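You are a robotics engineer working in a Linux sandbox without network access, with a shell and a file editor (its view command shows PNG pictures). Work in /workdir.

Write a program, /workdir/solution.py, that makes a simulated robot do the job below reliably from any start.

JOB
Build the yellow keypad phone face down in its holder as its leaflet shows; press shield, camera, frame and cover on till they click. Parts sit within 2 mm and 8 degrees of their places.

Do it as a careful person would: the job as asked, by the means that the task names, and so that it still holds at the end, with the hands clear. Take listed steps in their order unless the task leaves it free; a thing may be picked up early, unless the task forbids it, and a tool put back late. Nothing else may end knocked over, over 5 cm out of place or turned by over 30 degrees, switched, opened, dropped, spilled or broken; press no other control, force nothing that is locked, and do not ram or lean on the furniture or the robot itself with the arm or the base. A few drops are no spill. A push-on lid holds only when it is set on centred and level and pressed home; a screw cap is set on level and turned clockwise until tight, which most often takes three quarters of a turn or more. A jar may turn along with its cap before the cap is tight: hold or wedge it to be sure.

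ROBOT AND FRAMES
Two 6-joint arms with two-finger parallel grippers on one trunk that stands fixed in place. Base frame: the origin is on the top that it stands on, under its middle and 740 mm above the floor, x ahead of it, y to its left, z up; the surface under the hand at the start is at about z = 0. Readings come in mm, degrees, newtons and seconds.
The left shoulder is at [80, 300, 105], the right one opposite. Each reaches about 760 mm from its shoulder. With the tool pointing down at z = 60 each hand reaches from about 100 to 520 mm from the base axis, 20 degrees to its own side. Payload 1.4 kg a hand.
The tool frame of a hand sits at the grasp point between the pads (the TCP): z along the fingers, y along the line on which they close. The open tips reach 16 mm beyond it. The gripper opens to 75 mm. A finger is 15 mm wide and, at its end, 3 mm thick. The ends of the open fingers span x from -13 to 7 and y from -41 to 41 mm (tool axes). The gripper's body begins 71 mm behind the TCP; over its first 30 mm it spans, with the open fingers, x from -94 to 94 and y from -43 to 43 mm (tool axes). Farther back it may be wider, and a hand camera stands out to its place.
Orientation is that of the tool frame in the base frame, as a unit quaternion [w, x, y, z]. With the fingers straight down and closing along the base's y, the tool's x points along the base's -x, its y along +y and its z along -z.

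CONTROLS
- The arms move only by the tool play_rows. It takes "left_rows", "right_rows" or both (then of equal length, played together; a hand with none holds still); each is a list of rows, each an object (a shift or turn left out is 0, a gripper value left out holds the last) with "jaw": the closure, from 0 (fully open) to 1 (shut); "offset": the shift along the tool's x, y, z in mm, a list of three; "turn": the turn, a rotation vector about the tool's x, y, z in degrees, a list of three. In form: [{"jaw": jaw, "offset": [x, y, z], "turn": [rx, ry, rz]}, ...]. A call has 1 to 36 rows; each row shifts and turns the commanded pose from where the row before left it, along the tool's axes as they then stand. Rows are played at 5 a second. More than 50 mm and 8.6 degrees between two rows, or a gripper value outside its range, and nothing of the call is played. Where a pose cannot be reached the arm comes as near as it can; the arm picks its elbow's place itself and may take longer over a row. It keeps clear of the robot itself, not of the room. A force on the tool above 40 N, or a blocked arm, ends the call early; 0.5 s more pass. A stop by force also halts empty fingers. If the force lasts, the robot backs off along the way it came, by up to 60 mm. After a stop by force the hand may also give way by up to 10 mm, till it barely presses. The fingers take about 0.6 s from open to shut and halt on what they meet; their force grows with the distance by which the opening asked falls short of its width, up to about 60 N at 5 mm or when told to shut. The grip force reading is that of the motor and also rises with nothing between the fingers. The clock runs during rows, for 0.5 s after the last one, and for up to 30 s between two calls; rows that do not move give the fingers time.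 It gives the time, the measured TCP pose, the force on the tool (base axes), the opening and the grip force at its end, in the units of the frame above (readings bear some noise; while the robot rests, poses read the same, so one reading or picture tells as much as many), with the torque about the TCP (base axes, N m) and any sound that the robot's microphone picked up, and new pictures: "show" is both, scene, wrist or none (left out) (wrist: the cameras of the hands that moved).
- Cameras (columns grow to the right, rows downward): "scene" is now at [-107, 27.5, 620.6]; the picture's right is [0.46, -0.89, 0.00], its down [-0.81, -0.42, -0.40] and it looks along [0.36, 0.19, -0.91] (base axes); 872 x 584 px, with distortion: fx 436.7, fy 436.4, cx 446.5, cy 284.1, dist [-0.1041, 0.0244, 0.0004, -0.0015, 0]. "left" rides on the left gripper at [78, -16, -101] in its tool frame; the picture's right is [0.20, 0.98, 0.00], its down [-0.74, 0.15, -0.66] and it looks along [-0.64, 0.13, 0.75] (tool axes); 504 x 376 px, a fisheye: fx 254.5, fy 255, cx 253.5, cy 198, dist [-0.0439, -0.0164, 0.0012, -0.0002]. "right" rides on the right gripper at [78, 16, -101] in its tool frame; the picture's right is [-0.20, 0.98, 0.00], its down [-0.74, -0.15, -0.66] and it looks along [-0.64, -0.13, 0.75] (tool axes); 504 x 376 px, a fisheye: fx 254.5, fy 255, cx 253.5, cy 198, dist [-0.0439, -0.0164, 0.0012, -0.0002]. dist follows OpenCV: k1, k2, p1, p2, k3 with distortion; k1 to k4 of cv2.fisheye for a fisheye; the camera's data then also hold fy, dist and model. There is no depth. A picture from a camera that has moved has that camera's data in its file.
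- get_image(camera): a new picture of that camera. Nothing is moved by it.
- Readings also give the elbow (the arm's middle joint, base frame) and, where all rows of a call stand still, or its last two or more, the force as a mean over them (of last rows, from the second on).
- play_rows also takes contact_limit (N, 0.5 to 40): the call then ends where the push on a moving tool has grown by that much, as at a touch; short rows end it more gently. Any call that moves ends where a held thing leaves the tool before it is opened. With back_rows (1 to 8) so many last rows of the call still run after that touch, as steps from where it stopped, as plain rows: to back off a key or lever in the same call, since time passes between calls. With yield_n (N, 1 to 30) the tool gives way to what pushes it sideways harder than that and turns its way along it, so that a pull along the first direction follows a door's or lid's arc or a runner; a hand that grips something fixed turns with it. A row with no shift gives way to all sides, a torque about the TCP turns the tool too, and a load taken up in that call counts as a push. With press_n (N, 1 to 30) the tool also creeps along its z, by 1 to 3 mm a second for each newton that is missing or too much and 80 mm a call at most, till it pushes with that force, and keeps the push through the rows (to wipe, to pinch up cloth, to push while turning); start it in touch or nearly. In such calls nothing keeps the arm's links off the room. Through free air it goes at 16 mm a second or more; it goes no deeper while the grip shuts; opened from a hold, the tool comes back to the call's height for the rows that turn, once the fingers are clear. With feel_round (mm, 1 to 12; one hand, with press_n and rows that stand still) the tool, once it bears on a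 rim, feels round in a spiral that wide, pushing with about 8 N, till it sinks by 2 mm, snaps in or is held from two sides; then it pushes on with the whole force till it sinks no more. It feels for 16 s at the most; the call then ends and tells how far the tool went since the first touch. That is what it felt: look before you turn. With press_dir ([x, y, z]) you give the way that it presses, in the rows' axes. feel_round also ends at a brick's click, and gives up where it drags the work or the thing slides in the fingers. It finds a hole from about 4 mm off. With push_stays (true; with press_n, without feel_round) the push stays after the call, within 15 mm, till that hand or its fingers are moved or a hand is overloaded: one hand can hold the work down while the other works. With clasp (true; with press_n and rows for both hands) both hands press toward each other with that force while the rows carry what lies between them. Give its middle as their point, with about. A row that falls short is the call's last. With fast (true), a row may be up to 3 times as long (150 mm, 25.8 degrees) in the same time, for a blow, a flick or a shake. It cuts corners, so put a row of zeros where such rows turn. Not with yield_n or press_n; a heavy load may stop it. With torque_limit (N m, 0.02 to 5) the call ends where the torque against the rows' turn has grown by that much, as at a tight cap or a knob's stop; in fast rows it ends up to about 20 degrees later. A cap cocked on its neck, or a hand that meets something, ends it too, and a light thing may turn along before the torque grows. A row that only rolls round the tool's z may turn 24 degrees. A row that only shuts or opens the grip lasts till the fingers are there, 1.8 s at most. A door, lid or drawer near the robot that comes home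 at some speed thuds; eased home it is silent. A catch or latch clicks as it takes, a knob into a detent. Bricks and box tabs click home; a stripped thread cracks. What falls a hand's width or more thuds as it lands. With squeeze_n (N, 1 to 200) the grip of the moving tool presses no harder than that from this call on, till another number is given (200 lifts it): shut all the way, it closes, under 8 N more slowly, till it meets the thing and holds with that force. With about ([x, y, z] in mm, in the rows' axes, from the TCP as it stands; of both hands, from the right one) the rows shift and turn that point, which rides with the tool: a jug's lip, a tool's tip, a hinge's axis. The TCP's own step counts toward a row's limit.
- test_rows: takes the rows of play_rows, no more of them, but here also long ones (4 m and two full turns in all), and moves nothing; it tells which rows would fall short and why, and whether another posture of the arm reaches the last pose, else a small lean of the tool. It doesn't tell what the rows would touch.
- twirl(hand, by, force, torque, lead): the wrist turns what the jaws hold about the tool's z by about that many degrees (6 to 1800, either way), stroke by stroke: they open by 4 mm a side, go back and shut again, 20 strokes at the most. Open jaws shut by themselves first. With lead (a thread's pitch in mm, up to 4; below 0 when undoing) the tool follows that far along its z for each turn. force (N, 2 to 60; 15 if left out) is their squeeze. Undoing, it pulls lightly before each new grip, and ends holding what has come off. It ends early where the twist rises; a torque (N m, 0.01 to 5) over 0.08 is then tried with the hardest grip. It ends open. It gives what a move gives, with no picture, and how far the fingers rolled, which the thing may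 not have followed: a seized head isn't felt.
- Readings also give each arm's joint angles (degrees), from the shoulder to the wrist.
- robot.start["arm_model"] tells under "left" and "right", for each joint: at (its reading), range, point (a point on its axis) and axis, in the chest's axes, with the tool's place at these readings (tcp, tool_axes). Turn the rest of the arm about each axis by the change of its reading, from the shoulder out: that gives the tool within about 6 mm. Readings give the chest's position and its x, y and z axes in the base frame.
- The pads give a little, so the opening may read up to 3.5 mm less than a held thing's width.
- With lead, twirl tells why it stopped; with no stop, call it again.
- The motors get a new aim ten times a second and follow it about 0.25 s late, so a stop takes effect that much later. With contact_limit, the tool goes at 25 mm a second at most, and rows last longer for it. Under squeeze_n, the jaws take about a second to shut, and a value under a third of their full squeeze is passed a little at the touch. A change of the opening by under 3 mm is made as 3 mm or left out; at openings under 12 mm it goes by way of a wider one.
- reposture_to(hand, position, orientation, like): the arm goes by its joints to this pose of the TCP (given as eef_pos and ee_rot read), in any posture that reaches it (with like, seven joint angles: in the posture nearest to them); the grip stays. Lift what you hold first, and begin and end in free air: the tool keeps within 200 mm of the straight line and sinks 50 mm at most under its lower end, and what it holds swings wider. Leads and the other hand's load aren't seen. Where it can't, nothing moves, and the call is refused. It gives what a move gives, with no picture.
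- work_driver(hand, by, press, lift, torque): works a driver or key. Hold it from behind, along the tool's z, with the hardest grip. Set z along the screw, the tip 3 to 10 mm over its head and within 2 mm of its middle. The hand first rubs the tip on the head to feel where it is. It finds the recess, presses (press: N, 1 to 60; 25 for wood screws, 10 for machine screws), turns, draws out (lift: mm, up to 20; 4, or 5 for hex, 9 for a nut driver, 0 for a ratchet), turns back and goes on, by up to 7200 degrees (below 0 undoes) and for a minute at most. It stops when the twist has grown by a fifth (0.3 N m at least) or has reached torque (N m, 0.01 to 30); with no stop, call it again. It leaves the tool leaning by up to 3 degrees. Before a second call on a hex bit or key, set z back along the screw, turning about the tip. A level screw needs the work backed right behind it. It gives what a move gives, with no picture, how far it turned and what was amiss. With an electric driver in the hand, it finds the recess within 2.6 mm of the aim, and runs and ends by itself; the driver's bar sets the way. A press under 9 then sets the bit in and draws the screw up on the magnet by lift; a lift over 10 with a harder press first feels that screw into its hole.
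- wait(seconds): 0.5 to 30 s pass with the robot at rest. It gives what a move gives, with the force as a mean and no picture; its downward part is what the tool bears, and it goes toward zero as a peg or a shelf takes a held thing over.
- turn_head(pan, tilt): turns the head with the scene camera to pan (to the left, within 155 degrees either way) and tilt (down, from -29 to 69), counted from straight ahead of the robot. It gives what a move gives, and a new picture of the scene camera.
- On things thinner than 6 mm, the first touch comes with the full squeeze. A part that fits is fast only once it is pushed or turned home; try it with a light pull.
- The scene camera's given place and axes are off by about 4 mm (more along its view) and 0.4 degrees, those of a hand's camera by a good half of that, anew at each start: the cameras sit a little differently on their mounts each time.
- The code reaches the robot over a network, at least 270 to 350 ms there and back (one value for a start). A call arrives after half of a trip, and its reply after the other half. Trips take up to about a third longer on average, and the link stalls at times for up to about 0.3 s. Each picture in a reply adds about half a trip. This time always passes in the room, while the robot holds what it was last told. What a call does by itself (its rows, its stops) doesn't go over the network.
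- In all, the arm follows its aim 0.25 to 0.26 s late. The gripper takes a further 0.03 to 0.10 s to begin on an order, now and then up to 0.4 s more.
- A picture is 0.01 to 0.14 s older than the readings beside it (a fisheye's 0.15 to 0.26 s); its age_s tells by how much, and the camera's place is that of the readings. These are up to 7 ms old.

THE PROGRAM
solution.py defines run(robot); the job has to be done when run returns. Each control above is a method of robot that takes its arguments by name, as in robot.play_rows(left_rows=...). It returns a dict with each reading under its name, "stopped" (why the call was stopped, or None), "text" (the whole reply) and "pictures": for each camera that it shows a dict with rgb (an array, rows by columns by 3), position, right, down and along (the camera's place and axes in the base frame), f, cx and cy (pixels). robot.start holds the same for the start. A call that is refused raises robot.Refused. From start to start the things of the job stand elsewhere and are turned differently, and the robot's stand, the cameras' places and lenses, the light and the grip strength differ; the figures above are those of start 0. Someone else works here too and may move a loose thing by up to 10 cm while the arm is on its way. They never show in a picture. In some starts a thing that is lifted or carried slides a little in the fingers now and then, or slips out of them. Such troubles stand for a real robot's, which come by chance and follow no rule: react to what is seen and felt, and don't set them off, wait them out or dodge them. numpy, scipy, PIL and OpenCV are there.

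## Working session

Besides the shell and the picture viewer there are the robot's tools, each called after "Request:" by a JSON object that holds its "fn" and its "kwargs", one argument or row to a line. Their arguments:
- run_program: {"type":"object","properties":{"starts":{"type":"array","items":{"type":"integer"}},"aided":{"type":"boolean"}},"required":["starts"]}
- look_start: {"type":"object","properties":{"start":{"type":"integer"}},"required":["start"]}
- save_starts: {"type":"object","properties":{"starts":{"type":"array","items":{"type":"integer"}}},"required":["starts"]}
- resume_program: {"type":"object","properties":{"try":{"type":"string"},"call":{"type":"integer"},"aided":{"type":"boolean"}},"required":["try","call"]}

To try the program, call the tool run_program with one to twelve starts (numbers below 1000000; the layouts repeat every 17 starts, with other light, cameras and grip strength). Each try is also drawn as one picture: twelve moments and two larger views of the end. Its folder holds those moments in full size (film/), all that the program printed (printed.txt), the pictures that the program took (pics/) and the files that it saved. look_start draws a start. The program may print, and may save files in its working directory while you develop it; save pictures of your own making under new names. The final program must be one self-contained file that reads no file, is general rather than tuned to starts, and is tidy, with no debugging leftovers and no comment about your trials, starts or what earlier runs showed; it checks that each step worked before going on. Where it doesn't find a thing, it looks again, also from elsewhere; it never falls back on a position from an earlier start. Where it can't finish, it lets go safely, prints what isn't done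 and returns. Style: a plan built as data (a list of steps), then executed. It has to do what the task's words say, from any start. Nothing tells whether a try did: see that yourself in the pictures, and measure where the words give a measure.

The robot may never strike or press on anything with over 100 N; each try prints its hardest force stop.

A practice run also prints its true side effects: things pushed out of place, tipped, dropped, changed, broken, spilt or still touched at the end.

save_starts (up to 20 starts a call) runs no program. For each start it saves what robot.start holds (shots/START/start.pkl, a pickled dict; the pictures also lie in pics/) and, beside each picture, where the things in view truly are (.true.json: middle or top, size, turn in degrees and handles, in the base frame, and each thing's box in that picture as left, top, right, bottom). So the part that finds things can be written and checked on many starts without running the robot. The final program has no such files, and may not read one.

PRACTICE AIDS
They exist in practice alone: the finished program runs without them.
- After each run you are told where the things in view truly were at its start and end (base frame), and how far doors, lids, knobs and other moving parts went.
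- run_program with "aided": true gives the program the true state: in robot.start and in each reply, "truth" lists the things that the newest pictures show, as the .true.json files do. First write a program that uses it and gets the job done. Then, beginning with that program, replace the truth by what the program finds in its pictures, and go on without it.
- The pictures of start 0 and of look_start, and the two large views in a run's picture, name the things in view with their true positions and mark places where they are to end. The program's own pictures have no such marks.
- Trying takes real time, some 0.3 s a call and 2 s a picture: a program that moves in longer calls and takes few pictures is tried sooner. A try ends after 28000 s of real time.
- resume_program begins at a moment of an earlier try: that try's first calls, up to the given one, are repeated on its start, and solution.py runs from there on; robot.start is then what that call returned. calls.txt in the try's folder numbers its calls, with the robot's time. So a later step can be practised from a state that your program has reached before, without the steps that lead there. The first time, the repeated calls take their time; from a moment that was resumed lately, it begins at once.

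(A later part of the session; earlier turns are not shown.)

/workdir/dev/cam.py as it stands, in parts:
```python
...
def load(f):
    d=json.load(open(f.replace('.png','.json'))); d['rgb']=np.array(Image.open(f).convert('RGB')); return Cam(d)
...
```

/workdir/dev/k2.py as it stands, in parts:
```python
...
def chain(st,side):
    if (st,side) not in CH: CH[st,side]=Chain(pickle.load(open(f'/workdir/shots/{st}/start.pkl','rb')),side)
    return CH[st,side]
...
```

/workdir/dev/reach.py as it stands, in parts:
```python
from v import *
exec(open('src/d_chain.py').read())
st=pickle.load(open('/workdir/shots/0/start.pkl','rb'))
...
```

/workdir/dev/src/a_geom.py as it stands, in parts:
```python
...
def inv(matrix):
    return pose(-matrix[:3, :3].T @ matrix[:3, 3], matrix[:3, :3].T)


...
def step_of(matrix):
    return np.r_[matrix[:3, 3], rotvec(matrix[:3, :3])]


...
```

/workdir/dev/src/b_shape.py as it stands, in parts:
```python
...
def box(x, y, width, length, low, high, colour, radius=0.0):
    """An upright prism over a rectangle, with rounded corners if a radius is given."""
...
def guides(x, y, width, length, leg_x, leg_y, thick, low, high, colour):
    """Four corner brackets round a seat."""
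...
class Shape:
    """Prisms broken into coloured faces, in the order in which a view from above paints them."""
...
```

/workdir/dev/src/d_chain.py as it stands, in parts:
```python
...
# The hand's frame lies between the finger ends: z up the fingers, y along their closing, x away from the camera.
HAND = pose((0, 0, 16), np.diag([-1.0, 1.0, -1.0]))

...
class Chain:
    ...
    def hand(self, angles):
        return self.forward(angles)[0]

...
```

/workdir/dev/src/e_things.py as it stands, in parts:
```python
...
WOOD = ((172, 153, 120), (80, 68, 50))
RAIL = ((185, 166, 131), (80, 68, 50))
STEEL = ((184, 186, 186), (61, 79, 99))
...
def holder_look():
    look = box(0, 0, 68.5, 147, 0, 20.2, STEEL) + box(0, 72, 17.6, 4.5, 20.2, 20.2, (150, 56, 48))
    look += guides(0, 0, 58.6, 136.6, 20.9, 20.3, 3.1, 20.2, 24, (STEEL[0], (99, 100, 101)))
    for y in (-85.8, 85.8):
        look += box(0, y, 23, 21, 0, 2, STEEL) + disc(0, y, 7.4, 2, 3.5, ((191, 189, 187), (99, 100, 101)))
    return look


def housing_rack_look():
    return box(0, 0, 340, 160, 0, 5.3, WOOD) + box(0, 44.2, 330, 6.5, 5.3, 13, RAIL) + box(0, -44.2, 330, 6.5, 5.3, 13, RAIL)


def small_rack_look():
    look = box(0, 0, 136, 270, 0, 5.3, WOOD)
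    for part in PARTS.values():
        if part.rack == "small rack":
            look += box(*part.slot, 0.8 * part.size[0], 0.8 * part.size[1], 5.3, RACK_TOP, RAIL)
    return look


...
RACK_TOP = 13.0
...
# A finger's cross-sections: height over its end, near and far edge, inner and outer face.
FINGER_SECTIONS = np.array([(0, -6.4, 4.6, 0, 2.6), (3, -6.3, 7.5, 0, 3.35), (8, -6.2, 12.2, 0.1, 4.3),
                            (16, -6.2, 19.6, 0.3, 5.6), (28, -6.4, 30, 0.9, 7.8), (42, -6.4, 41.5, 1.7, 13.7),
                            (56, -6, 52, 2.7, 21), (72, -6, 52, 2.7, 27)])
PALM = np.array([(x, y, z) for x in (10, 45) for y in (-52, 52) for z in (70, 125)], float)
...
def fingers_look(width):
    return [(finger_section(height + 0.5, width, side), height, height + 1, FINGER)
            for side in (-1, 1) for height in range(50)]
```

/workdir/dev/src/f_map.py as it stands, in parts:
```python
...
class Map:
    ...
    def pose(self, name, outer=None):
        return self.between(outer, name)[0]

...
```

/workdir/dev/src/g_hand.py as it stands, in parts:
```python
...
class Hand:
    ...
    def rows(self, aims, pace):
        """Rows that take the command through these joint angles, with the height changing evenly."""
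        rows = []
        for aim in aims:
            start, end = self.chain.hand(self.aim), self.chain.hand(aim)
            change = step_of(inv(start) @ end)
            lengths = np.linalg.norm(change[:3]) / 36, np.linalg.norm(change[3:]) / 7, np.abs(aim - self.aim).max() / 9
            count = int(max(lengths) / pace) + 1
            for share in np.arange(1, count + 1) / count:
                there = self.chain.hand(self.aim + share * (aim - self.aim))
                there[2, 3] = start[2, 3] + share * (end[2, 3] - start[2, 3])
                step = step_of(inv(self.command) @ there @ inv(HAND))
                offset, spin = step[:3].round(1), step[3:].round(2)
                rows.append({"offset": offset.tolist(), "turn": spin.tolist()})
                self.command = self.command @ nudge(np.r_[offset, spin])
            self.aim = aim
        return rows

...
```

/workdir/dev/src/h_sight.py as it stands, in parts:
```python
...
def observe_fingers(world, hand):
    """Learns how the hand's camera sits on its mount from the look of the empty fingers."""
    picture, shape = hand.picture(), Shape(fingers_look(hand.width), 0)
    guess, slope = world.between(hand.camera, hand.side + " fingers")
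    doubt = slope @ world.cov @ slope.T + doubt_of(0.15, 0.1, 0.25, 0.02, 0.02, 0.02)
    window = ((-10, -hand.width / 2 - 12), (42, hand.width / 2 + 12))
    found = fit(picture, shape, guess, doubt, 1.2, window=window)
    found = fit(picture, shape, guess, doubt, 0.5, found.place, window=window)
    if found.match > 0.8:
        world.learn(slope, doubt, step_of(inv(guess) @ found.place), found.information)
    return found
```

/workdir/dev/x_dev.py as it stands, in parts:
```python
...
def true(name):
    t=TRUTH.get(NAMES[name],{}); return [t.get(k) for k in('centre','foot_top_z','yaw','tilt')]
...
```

Request:
{"fn": "run_program", "kwargs": {
  "starts": [0,9,3],
  "aided": true
}}

```text
start 0: the program ran to its end; ended at 240 s after 84 calls; force stops 0; side effects: none; picture: runs/014_start0/film.png
truly, at the start (base frame, mm): front shell middle [295.0, 276.0, 18.0], turned -74.0 degrees; rubber keypad middle [273.0, 41.0, 16.0], turned -87.0 degrees; display module middle [162.0, 165.0, 2.0], turned -85.0 degrees; blue earpiece middle [255.0, -37.0, 15.0], turned -87.0 degrees; circuit board middle [271.0, 359.0, 15.0], turned -74.0 degrees; torch lamp middle [457.0, -27.0, 8.0], turned 88.0 degrees; vibration motor middle [405.0, -29.0, 16.0], turned -87.0 degrees; ringer speaker middle [445.0, -27.0, 15.0], turned -87.0 degrees; sim card middle [483.0, -25.0, 13.0], turned -87.0 degrees; green battery middle [441.0, 50.0, 16.0], turned -87.0 degrees; shield can middle [425.0, 242.0, 2.0], turned -6.0 degrees; square camera middle [330.0, -33.0, 15.0], turned -87.0 degrees; inner frame middle [247.0, 442.0, 18.0], turned -74.0 degrees; battery cover middle [222.0, 524.0, 17.0], turned -74.0 degrees; screen bracket middle [425.0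, -264.0, 9.0], turned -90.0 degrees; dimmer knob middle [365.0, -242.0, 9.0], turned -90.0 degrees
truly, at the end (base frame, mm): front shell middle [295.0, 277.0, 18.0], turned -74.0 degrees; rubber keypad middle [273.0, 41.0, 16.0], turned -87.0 degrees; display module middle [162.0, 165.0, 2.0], turned -85.0 degrees; blue earpiece middle [255.0, -37.0, 15.0], turned -87.0 degrees; circuit board middle [271.0, 359.0, 15.0], turned -74.0 degrees; vibration motor middle [405.0, -29.0, 16.0], turned -87.0 degrees; ringer speaker middle [445.0, -27.0, 15.0], turned -87.0 degrees; sim card middle [483.0, -25.0, 13.0], turned -87.0 degrees; green battery middle [441.0, 50.0, 16.0], turned -87.0 degrees; shield can middle [425.0, 242.0, 2.0], turned -6.0 degrees; square camera middle [330.0, -33.0, 15.0], turned -87.0 degrees; inner frame middle [247.0, 442.0, 18.0], turned -74.0 degrees; battery cover middle [222.0, 524.0, 17.0], turned -74.0 degrees; housing rack middle [259.0, 400.0, 7.0], turned -74.0 degrees; microscope base middle [330.0, -470.0, 20.0], turned -90.0 degrees; focus arm middle [296.0, -612.0, 20.0], turned -90.0 degrees
irst + 36]}, **show, **options))
              ~~~~~~~~~~~~~~~~~~~~^^^^^^^^^^^^^^^^^^^^^^^^^^^^^^^^^^^^^^^^^^^^^^^^^^^^^^^^^^^^^^^^^^^^
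  File "solution.py", line 1139, in f
    o=getattr(s._r,n)(**k); LOG.append((n,k,slim(o))); s._t(o); return o
    return self._answer()
           ~~~~~~~~~~~~^^
Refused: row 18 steps farther than a row can; nothing moved

start 9: the program ran to its end; ended at 386 s after 128 calls; force stops 0; side effects: none; picture: runs/014_start9/film.png
truly, at the start (base frame, mm): front shell middle [411.0, 99.0, 18.0], turned -86.0 degrees; rubber keypad middle [174.0, -121.0, 16.0], turned -93.0 degrees; display module middle [224.0, 34.0, 2.0], turned -152.0 degrees; blue earpiece middle [149.0, -197.0, 15.0], turned -93.0 degrees; circuit board middle [405.0, 185.0, 15.0], turned -86.0 degrees; torch lamp middle [445.0, -80.0, 2.0], turned 87.0 degrees; vibration motor middle [299.0, -203.0, 16.0], turned -93.0 degrees; ringer speaker middle [338.0, -205.0, 15.0], turned -93.0 degrees; sim card middle [376.0, -207.0, 13.0], turned -93.0 degrees; green battery middle [342.0, -128.0, 16.0], turned -93.0 degrees; shield can middle [486.0, -42.0, 2.0], turned 74.0 degrees; square camera middle [224.0, -200.0, 15.0], turned -93.0 degrees; inner frame middle [398.0, 271.0, 18.0], turned -86.0 degrees; battery cover middle [392.0, 357.0, 17.0], turned -86.0 degrees; housing rack middle [402.0, 228.0, 7.0], turned -86.0 degrees; zoom lens middle [330.0, -372.0, 48.0], turned -90.0 degrees
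truly, at the end (base frame, mm): front shell middle [411.0, 99.0, 18.0], turned -86.0 degrees; rubber keypad middle [174.0, -121.0, 16.0], turned -92.0 degrees; display module middle [224.0, 34.0, 2.0], turned -152.0 degrees; blue earpiece middle [148.0, -197.0, 15.0], turned -93.0 degrees; circuit board middle [405.0, 185.0, 15.0], turned -86.0 degrees; green battery middle [342.0, -128.0, 16.0], turned -93.0 degrees; shield can middle [486.0, -42.0, 2.0], turned 74.0 degrees; square camera middle [223.0, -200.0, 15.0], turned -92.0 degrees; inner frame middle [398.0, 271.0, 18.0], turned -86.0 degrees; battery cover middle [392.0, 357.0, 17.0], turned -86.0 degrees; housing rack middle [402.0, 228.0, 7.0], turned -86.0 degrees; sim tray packet middle [305.0, 475.0, 14.0], turned -15.0 degrees; small parts rack middle [262.0, -160.0, 7.0], turned -93.0 degrees; keypad phone leaflet middle [619.0, -30.0, 133.0], turned -91.0 degrees; clamp nut middle [315.0, -305.0, 12.0], turned -90.0 degrees
first + 36]}, **show, **options))
              ~~~~~~~~~~~~~~~~~~~~^^^^^^^^^^^^^^^^^^^^^^^^^^^^^^^^^^^^^^^^^^^^^^^^^^^^^^^^^^^^^^^^^^^^
  File "solution.py", line 1139, in f
    o=getattr(s._r,n)(**k); LOG.append((n,k,slim(o))); s._t(o); return o
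    return self._answer()
           ~~~~~~~~~~~~^^
Refused: row 4 steps farther than a row can; nothing moved

start 3: the program ran to its end; ended at 340 s after 115 calls; force stops 0; side effects: none; picture: runs/014_start3/film.png
truly, at the start (base frame, mm): front shell middle [370.0, -18.0, 18.0], turned -88.0 degrees; rubber keypad middle [277.0, -243.0, 16.0], turned -91.0 degrees; display module middle [182.0, -55.0, 2.0], turned -36.0 degrees; blue earpiece middle [254.0, -319.0, 15.0], turned -91.0 degrees; circuit board middle [367.0, 68.0, 15.0], turned -88.0 degrees; torch lamp middle [205.0, -221.0, 2.0], turned -97.0 degrees; vibration motor middle [404.0, -321.0, 16.0], turned -91.0 degrees; ringer speaker middle [444.0, -322.0, 15.0], turned -91.0 degrees; sim card middle [482.0, -322.0, 13.0], turned -91.0 degrees; green battery middle [445.0, -245.0, 16.0], turned -91.0 degrees; shield can middle [211.0, -121.0, 2.0], turned -55.0 degrees; square camera middle [329.0, -320.0, 15.0], turned -91.0 degrees; inner frame middle [365.0, 154.0, 18.0], turned -88.0 degrees; battery cover middle [362.0, 240.0, 17.0], turned -88.0 degrees; small parts rack middle [367.0, -279.0, 7.0], turned -91.0 degrees; sim tray packet middle [305.0, 375.0, 14.0], turned -15.0 degrees
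truly, at the end (base frame, mm): front shell middle [370.0, -18.0, 18.0], turned -88.0 degrees; rubber keypad middle [277.0, -243.0, 16.0], turned -91.0 degrees; display module middle [182.0, -55.0, 2.0], turned -36.0 degrees; blue earpiece middle [254.0, -319.0, 15.0], turned -91.0 degrees; circuit board middle [367.0, 68.0, 15.0], turned -88.0 degrees; torch lamp middle [205.0, -221.0, 2.0], turned -97.0 degrees; vibration motor middle [404.0, -321.0, 16.0], turned -91.0 degrees; ringer speaker middle [444.0, -322.0, 15.0], turned -91.0 degrees; sim card middle [482.0, -322.0, 13.0], turned -91.0 degrees; green battery middle [445.0, -245.0, 16.0], turned -91.0 degrees; shield can middle [211.0, -121.0, 2.0], turned -55.0 degrees; square camera middle [329.0, -320.0, 15.0], turned -91.0 degrees; inner frame middle [364.0, 154.0, 18.0], turned -88.0 degrees; battery cover middle [362.0, 240.0, 17.0], turned -88.0 degrees; zoom lens middle [330.0, -472.0, 48.0], turned -90.0 degrees; microscope camera middle [245.0, -470.0, 21.0], turned -90.0 degrees
```

```bash
cd /workdir/runs; for s in 0 9 3; do echo == $s; grep -E "TOUCH|trouble" 014_start$s/lines.txt | sed -e 's/  */ /g' -e 's/TOUCH //' -e 's/before.*after/after/'| cut -c1-170; done
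```

```text
== 0
[12] left holder (50, 0, 0) pitch 0 after [ 0.74 0.42 0.87 -0.49 0.01 0.15] F [-1.5, 0.8, 5.5] lag 1.89 call 11 tcpz 16.10
[16] left holder (0, 0, 20.2) pitch 0 after [ 1.18 -1.03 2.33 0.01 0.57 0.1 ] F [-1.7, 1.9, 5.7] lag 1.71 call 15 tcpz 37.40
[20] left holder (0, 40, 20.2) pitch 0 after [ 1.53 -0.49 2.5 0.07 -0. -0.05] F [-1.9, 0.5, 6.5] lag 2.31 call 19 tcpz 37.50
[24] left holder (-50, 0, 0) pitch 0 after [ 1.13 -0.68 0.5 -0.06 0.47 0.25] F [-2.4, -0.6, 6.6] lag 2.11 call 23 tcpz 15.00
[28] left small rack (4, 36, 5.3) pitch 0 after [ 0.5 -1.09 1.77 -0.3 -0.25 0.03] F [-1.9, 0.1, 4.2] lag 1.85 call 27 tcpz 23.60
[32] left small rack (85, 0, 0) pitch 10 after [ 0.63 -0.79 3.71 -0.6 -0.28 -0.09] F [-0.3, 0.9, 5.0] lag 1.99 call 31 tcpz 22.00
[36] left battery (0, 0, 4.9) pitch 0 after [ 1.21 -0.93 1.85 0.01 -0.03 0.32] F [-0.3, 0.6, 4.1] lag 1.60 call 35 tcpz 35.70
[41] left keypad (0, 0, 5.3) pitch 0 after [-0.33 -0.67 1.82 0.48 0.52 -0.05] F [-0.6, 2.7, 4.5] lag 1.60 call 40 tcpz 35.00
[45] left speaker (0, 0, 4) pitch 20 after [ 0.92 0.06 2.58 -0.44 -0.22 -0.13] F [-1.9, 2.1, 3.1] lag 2.21 call 44 tcpz 41.80
[49] left earpiece (0, 0, 3.7) pitch 0 after [-0.89 -0.12 1.08 0.29 -0.04 -0.05] F [-1.8, 1.7, 3.4] lag 1.61 call 48 tcpz 34.90
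[53] left motor (0, 0, 4.2) pitch 10 after [ 0.33 -1.36 2.73 -0.32 -0.01 -0.01] F [-3.0, 3.2, 1.2] lag 1.75 call 52 tcpz 39.40
[57] left camera (0, 0, 3.6) pitch 0 after [-0.8 0.13 2.09 -0.05 -0.16 -0.25] F [-1.7, 2.1, 2.9] lag 1.63 call 56 tcpz 35.10
[61] left housing rack (86, 0, 5.3) pitch 0 after [ 1.61 -0.47 1.67 -0.24 0.5 0.02] F [-0.6, -1.5, 8.4] lag 2.01 call 60 tcpz 20.90
[63] trouble housing rack the left arm stopped short: out of reach
[67] left shell (0, -5, 2) pitch 0 after [ 0.86 -0.68 0.78 0.1 0.06 0.27] F [-0.5, 0.1, 8.8] lag 2.14 call 66 tcpz 29.30
[72] left board (0, 10, 1.3) pitch 0 after [ 0.14 0.81 1.01 -0.36 0.79 0.03] F [-0.2, 0.1, 8.2] lag 2.15 call 71 tcpz 29.00
[77] left frame (0, 30, 8.9) pitch 0 after [ 0.55 1.57 1.51 -0.38 0.44 0.54] F [-0.2, -1.8, 8.3] lag 2.79 call 76 tcpz 38.00
[82] left cover (0, 0, 7) pitch 0 after [-1.93 3.73 1.55 -0.6 0.36 0.19] F [0.2, -2.2, 8.0] lag 2.29 call 81 tcpz 37.00
== 9
[12] left holder (50, 0, 0) pitch 10 after [ 1.74 17.89 22.69 1.38 1.53 0.2 ] F [-2.5, 4.6, 12.1] lag 4.59 call 11 tcpz 44.50
[17] left holder (0, 0, 20.2) pitch 0 after [ 0.13 -2.43 2.52 -0.06 -1.12 -0.06] F [-2.2, 2.4, 4.5] lag 2.38 call 16 tcpz 42.50
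[22] left holder (0, 40, 20.2) pitch 10 after [-0.03 -1.97 2.68 -0.21 0.16 -0.24] F [-2.4, 3.2, 3.3] lag 1.89 call 21 tcpz 45.80
[26] left holder (-50, 0, 0) pitch 0 after [ 0.16 -0.02 1.23 -0.19 0.1 0.01] F [-1.9, 1.6, 3.5] lag 1.60 call 25 tcpz 18.90
[30] left battery (0, 0, 4.9) pitch 20 after [ 0.04 -2.25 2.97 -0.47 -0.12 0.26] F [-2.5, 3.9, 3.4] lag 2.03 call 29 tcpz 48.00
[35] left keypad (0, 0, 5.3) pitch 0 after [-0.69 -1.81 2.21 -0.43 0.11 -0.07] F [-0.5, 2.5, 2.7] lag 1.91 call 34 tcpz 43.70
[39] left earpiece (0, 0, 3.7) pitch 20 after [-0.72 -0.52 2.68 -0.4 0.03 -0.04] F [0.4, 0.7, 4.2] lag 2.19 call 38 tcpz 51.00
[43] left housing rack (86, 0, 5.3) pitch 0 after [ 0.53 -0.84 2.67 -0.05 -0.28 0.08] F [-1.4, 1.1, 4.3] lag 1.79 call 42 tcpz 22.50
[47] left housing rack (86, -95, 0) pitch 0 after [ 0.31 -1.46 2.24 -0.13 0.24 -0.23] F [-0.6, 0.3, 7.1] lag 2.21 call 46 tcpz 16.70
[51] left shell (0, -5, 2) pitch 0 after [ 0.24 -0.38 1.72 -0.18 -0.1 0.07] F [-0.4, -0.1, 5.8] lag 1.98 call 50 tcpz 31.40
[55] left board (0, 10, 1.3) pitch 0 after [ 1.35 0.29 2.19 0.13 -0.25 -0.08] F [-2.4, 0.2, 3.7] lag 1.94 call 54 tcpz 30.00
[59] left frame (0, 30, 8.9) pitch 0 after [ 0.9 0.23 2.68 0.08 -0.24 0.2 ] F [0.2, -0.1, 4.8] lag 1.90 call 58 tcpz 37.70
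[64] left cover (0, 0, 7) pitch 0 after [-0.57 -0.09 2.46 -0.39 0.02 0.1 ] F [-2.8, -0.2, 3.4] lag 1.93 call 63 tcpz 35.60
[70] right holder (50, 0, 0) pitch 0 after [ 0.24 0.89 1.92 0.99 0.33 -0.11] F [-1.5, -1.1, 5.2] lag 2.20 call 69 tcpz 17.50
[75] right holder (0, 0, 20.2) pitch 0 after [ 0.45 1.14 2.7 0.49 0.42 -0.18] F [-1.4, -3.3, 4.9] lag 2.14 call 74 tcpz 40.40
[80] right holder (0, 40, 20.2) pitch 0 after [-0.84 -0.16 3.03 -0.26 0.02 0.33] F [-1.4, -1.6, 3.5] lag 2.01 call 79 tcpz 40.70
[85] right holder (-50, 0, 0) pitch 0 after [ 1.03 1.03 1.62 -0.36 -0.4 0.24] F [-2.6, -2.8, 4.2] lag 1.85 call 84 tcpz 20.00
[89] right small rack (4, 36, 5.3) pitch 0 after [2.58 0.65 2.92 0.12 0.05 0.01] F [-0.9, -1.1, 8.2] lag 2.43 call 88 tcpz 21.90
[93] right small rack (85, 0, 0) pitch 0 after [ 1.81 -0.14 2.17 -0.01 0.82 0.14] F [-1.8, 0.2, 9.0] lag 2.07 call 92 tcpz 14.90
[97] right battery (0, 0, 4.9) pitch 0 after [ 0.71 -0.48 2.59 -0.11 -0.06 0.02] F [-1.6, -0.9, 7.0] lag 2.54 call 96 tcpz 34.10
[101] right keypad (0, 0, 5.3) pitch 0 after [ 0.08 1.66 2.12 -0.77 1.09 0.02] F [-0.6, -1.0, 10.4] lag 1.86 call 100 tcpz 35.40
[105] right speaker (0, 0, 4) pitch 0 after [ 0.39 0.53 2.8 -0.22 0.69 0.06] F [-1.5, -0.4, 8.5] lag 2.26 call 104 tcpz 32.00
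[109] right sim (0, 0, 0.8) pitch 0 after [0.97 0.18 1.49 0.05 0.06 0.14] F [-2.1, -1.1, 5.5] lag 2.10 call 108 tcpz 28.50
[113] right earpiece (0, 0, 3.7) pitch 0 after [ 1.35 2.02 1.96 -1.13 1.8 0.06] F [0.9, -0.2, 12.2] lag 1.51 call 112 tcpz 32.40
[118] right motor (0, 0, 4.2) pitch 0 after [ 0.57 1.25 2.49 -0.04 0.58 0.25] F [-1.9, -0.7, 8.3] lag 2.10 call 117 tcpz 32.30
[122] right camera (0, 0, 3.6) pitch 0 after [ 1.76 0.88 2.32 -0.47 1.07 -0.11] F [0.6, -0.6, 10.7] lag 1.79 call 121 tcpz 32.10
[127] right housing rack (86, -95, 0) pitch 20 after [-0.91 1.63 2.43 0.25 0.16 0.01] F [-1.1, -1.9, 5.8] lag 2.35 call 126 tcpz 29.90
== 3
[12] left holder (-50, 0, 0) pitch 10 after [ 1.24 -5.08 20.25 -1.06 -2.07 0.12] F [-3.1, 2.3, 11.1] lag 3.88 call 11 tcpz 36.80
[17] left housing rack (86, 0, 5.3) pitch 0 after [ 1.64 0.91 2.1 -0.41 0.05 0.11] F [-2.3, 0.4, 3.5] lag 1.72 call 16 tcpz 23.00
[21] left housing rack (86, -95, 0) pitch 0 after [ 1.63 -1.06 1.49 0.14 0.3 -0.02] F [-1.0, 2.7, 6.4] lag 1.93 call 20 tcpz 17.50
[26] left shell (0, -5, 2) pitch 0 after [ 0.54 -0.8 1.25 -0.2 0.35 0.19] F [-2.5, 1.6, 4.4] lag 2.10 call 25 tcpz 32.00
[30] left board (0, 10, 1.3) pitch 0 after [ 0.49 -0.38 1.53 0.03 -0.13 0.13] F [-2.6, 1.2, 2.8] lag 1.82 call 29 tcpz 30.90
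[34] left frame (0, 30, 8.9) pitch 0 after [ 0.79 0.63 1.96 -0.19 -0.17 0.01] F [-0.4, 0.6, 4.2] lag 1.68 call 33 tcpz 38.20
[39] left cover (0, 0, 7) pitch 0 after [ 0.96 0.28 2.08 -0.07 0.16 0.14] F [-1.1, 1.0, 5.3] lag 1.87 call 38 tcpz 35.60
[44] right holder (50, 0, 0) pitch 0 after [ 0.69 0.9 1.28 0.56 0.26 -0.1 ] F [-0.9, -1.2, 8.2] lag 2.18 call 43 tcpz 15.30
[48] right holder (0, 0, 20.2) pitch 0 after [ 0.65 1.39 2.82 0.33 0.12 -0.4 ] F [-0.8, -1.8, 7.3] lag 2.13 call 47 tcpz 37.90
[52] right holder (0, 40, 20.2) pitch 0 after [ 0.7 -0.19 2.97 0.05 0.37 0.15] F [-1.4, -1.6, 6.0] lag 2.03 call 51 tcpz 37.70
[56] right holder (-50, 0, 0) pitch 0 after [ 0.47 -0.62 1.66 -0.05 -0.14 0.26] F [-2.2, -1.5, 5.6] lag 2.17 call 55 tcpz 16.60
[60] right small rack (4, 36, 5.3) pitch 0 after [ 1.09 0.15 2.81 0.19 0.28 -0.03] F [-2.1, 0.1, 5.6] lag 2.02 call 59 tcpz 20.80
[64] right small rack (85, 0, 0) pitch 0 after [ 0.63 -0.11 1.74 0.41 0.41 0.18] F [-2.5, 1.2, 8.0] lag 2.09 call 63 tcpz 14.90
[68] right battery (0, 0, 4.9) pitch 0 after [ 0.75 -0.01 2.38 0.11 -0.38 0.12] F [-0.9, -0.2, 6.1] lag 2.05 call 67 tcpz 33.00
[73] right keypad (0, 0, 5.3) pitch 0 after [ 1.26 -0.07 2.18 -0.35 0.59 0.08] F [-1.1, -0.2, 9.9] lag 1.91 call 72 tcpz 33.00
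[78] right speaker (0, 0, 4) pitch 0 after [ 0.33 -0.17 2.92 0.16 -0.05 -0.19] F [-2.7, -1.0, 5.2] lag 2.30 call 77 tcpz 32.40
[83] right sim (0, 0, 0.8) pitch 0 after [-1.61 0.49 1.79 -0.58 0.77 0.08] F [-3.9, 1.1, 2.7] lag 2.09 call 82 tcpz 28.60
[87] right earpiece (0, 0, 3.7) pitch 0 after [ 1.53 -0.71 2.04 -0.08 1.04 -0.21] F [-0.2, -0.4, 11.0] lag 2.02 call 86 tcpz 31.40
[92] right motor (0, 0, 4.2) pitch 0 after [ 0.48 0.25 2.59 -0.3 0.38 0.25] F [-1.4, -0.3, 6.7] lag 2.01 call 91 tcpz 32.20
[96] right camera (0, 0, 3.6) pitch 0 after [ 0.67 -0.88 2.34 0.06 0.35 -0.02] F [-0.9, -0.5, 7.2] lag 1.92 call 95 tcpz 31.60
[101] right housing rack (86, 0, 5.3) pitch 0 after [ 0.95 -0.65 2.4 0.17 0.01 0.02] F [-0.2, 1.7, 4.7] lag 1.85 call 100 tcpz 24.50
[105] right housing rack (86, -95, 0) pitch 0 after [ 0.53 0.48 1.64 -0.16 0.02 -0.11] F [-1.4, -1.9, 4.7] lag 2.06 call 104 tcpz 18.90
[109] right shell (0, -5, 2) pitch 0 after [ 0.04 0.01 1.49 -0.17 -0.05 0.06] F [-0.3, 0.2, 5.1] lag 1.93 call 108 tcpz 32.00
[114] right board (0, 10, 1.3) pitch 10 after [-0.56 -0.35 1.61 0.16 0.04 0.04] F [1.5, 2.2, 4.5] lag 1.52 call 113 tcpz 34.80
```

```bash
cd /workdir/dev
python - <<'E'
import re
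def sub(f,a,b,n=1):
    s=open(f).read(); assert a in s,(f,a); open(f,'w').write(s.replace(a,b) if n==0 else s.replace(a,b,n))
sub('src/d_chain.py','HAND = pose((0, 0, 16)','HAND = pose((0, 0, 17.8)')
f='src/e_things.py'
sub(f,'''box(0, 0, 68.5, 147, 0, 20.2, STEEL) + box(0, 72, 17.6, 4.5, 20.2, 20.2, (150, 56, 48))
    look += guides(0, 0, 58.6, 136.6, 20.9, 20.3, 3.1, 20.2, 24, (STEEL[0], (99, 100, 101)))''','''box(0, 0, 68, 146, 0, 22, STEEL) + box(0, 71.4, 17.5, 4.5, 22, 22, (150, 56, 48))
    look += guides(0, 0, 58.1, 135.7, 20.7, 20.1, 3.05, 22, 25.8, (STEEL[0], (99, 100, 101)))''')
sub(f,'box(0, 0, 340, 160, 0, 5.3, WOOD) + box(0, 44.2, 330, 6.5, 5.3, 13, RAIL) + box(0, -44.2, 330, 6.5, 5.3, 13, RAIL)','box(0, 0, 340, 160, 0, 6, WOOD) + box(0, 44.2, 330, 6.5, 6, 13, RAIL) + box(0, -44.2, 330, 6.5, 6, 13, RAIL)')
sub(f,'box(0, 0, 136, 270, 0, 5.3, WOOD)','box(0, 0, 136, 270, 0, 6, WOOD)')
sub(f,'0.8 * part.size[1], 5.3, RACK_TOP','0.8 * part.size[1], 6, RACK_TOP')
sub(f,'''FINGER_SECTIONS = np.array([(0, -6.4, 4.6, 0, 2.6), (3, -6.3, 7.5, 0, 3.35), (8, -6.2, 12.2, 0.1, 4.3),
                            (16, -6.2, 19.6, 0.3, 5.6), (28, -6.4, 30, 0.9, 7.8), (42, -6.4, 41.5, 1.7, 13.7),
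                            (56, -6, 52, 2.7, 21), (72, -6, 52, 2.7, 27)])''','''FINGER_SECTIONS = np.array([(1.8, -6.4, 4.6, 0, 2.6), (4.8, -6.3, 7.5, 0, 3.35), (9.8, -6.2, 12.2, 0.1, 4.3),
                            (17.8, -6.2, 19.6, 0.3, 5.6), (29.8, -6.4, 30, 0.9, 7.8), (43.8, -6.4, 41.5, 1.7, 13.7),
                            (57.8, -6, 52, 2.7, 21), (73.8, -6, 52, 2.7, 27)])''')
sub(f,'for side in (-1, 1) for height in range(50)]','for side in (-1, 1) for height in FINGER_SECTIONS[0, 0] + np.arange(50)]')
sub('src/h_sight.py','Shape(fingers_look(hand.width), 0)','Shape(fingers_look(hand.width), FINGER_SECTIONS[0, 0])')
f='src/g_hand.py'
sub(f,'''            change = step_of(inv(start) @ end)
            lengths = np.linalg.norm(change[:3]) / 36, np.linalg.norm(change[3:]) / 7, np.abs(aim - self.aim).max() / 9
            count = int(max(lengths) / pace) + 1
''','''            way = [self.chain.hand(self.aim + share * (aim - self.aim)) for share in np.linspace(0, 1, 5)]
            legs = 4 * np.array([step_of(inv(one) @ other) for one, other in zip(way, way[1:])])
            count = int(max(np.linalg.norm(legs[:, :3], axis=1).max() / 38, np.linalg.norm(legs[:, 3:], axis=1).max() / 7,
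                            np.abs(aim - self.aim).max() / 9) / pace) + 1
''')
E
python - <<'E'
import json,glob
seen={}
for f in glob.glob('/workdir/shots/*/pics/*.true.json'):
    d=json.load(open(f)); L=d if isinstance(d,list) else d.get('things',d)
    for t in L:
        if t['tilt']==0: seen.setdefault(t['name'],set()).add((tuple(t['size']),tuple(t['foot_top_z'])))
for k,v in seen.items(): print(k,sorted(v)[:4])
E
ls /workdir/tmp /workdir/pics | head -40
```

```text
front shell [((56.0, 134.0, 9.0), (13.0, 22.0))]
rubber keypad [((45.0, 47.0, 5.0), (13.0, 18.0))]
display module [((42.0, 52.0, 4.0), (0.0, 4.0))]
blue earpiece [((16.0, 8.0, 4.0), (13.0, 17.0))]
circuit board [((48.0, 125.0, 3.0), (13.0, 16.0))]
torch lamp [((8.0, 8.0, 4.0), (0.0, 4.0)), ((8.0, 8.0, 4.0), (6.0, 10.0))]
vibration motor [((7.0, 15.0, 5.0), (13.0, 18.0))]
ringer speaker [((22.0, 15.0, 5.0), (13.0, 18.0))]
sim card [((25.0, 15.0, 1.0), (13.0, 14.0))]
green battery [((38.0, 56.0, 5.0), (13.0, 18.0))]
shield can [((26.0, 18.0, 4.0), (0.0, 4.0)), ((26.0, 18.0, 4.0), (6.0, 10.0))]
square camera [((9.0, 9.0, 4.0), (13.0, 17.0))]
inner frame [((56.0, 134.0, 9.0), (13.0, 22.0))]
battery cover [((56.0, 134.0, 7.0), (13.0, 20.0))]
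small parts rack [((136.0, 270.0, 13.0), (0.0, 13.0))]
sim tray packet [((85.0, 52.0, 28.0), (0.0, 28.0))]
clamp nut [((36.0, 36.0, 23.0), (0.0, 23.0))]
housing rack [((340.0, 160.0, 13.0), (0.0, 13.0))]
zoom lens [((44.0, 44.0, 95.0), (0.0, 95.0))]
screen bracket [((171.0, 32.0, 18.0), (0.0, 18.0))]
dimmer knob [((22.0, 22.0, 17.0), (0.0, 17.0))]
/workdir/pics:

/workdir/tmp:
a.png
b.png
leaf.png
sc0.png
sc12.png
sc16.png
sc4.png
sc8.png
scall.png
```

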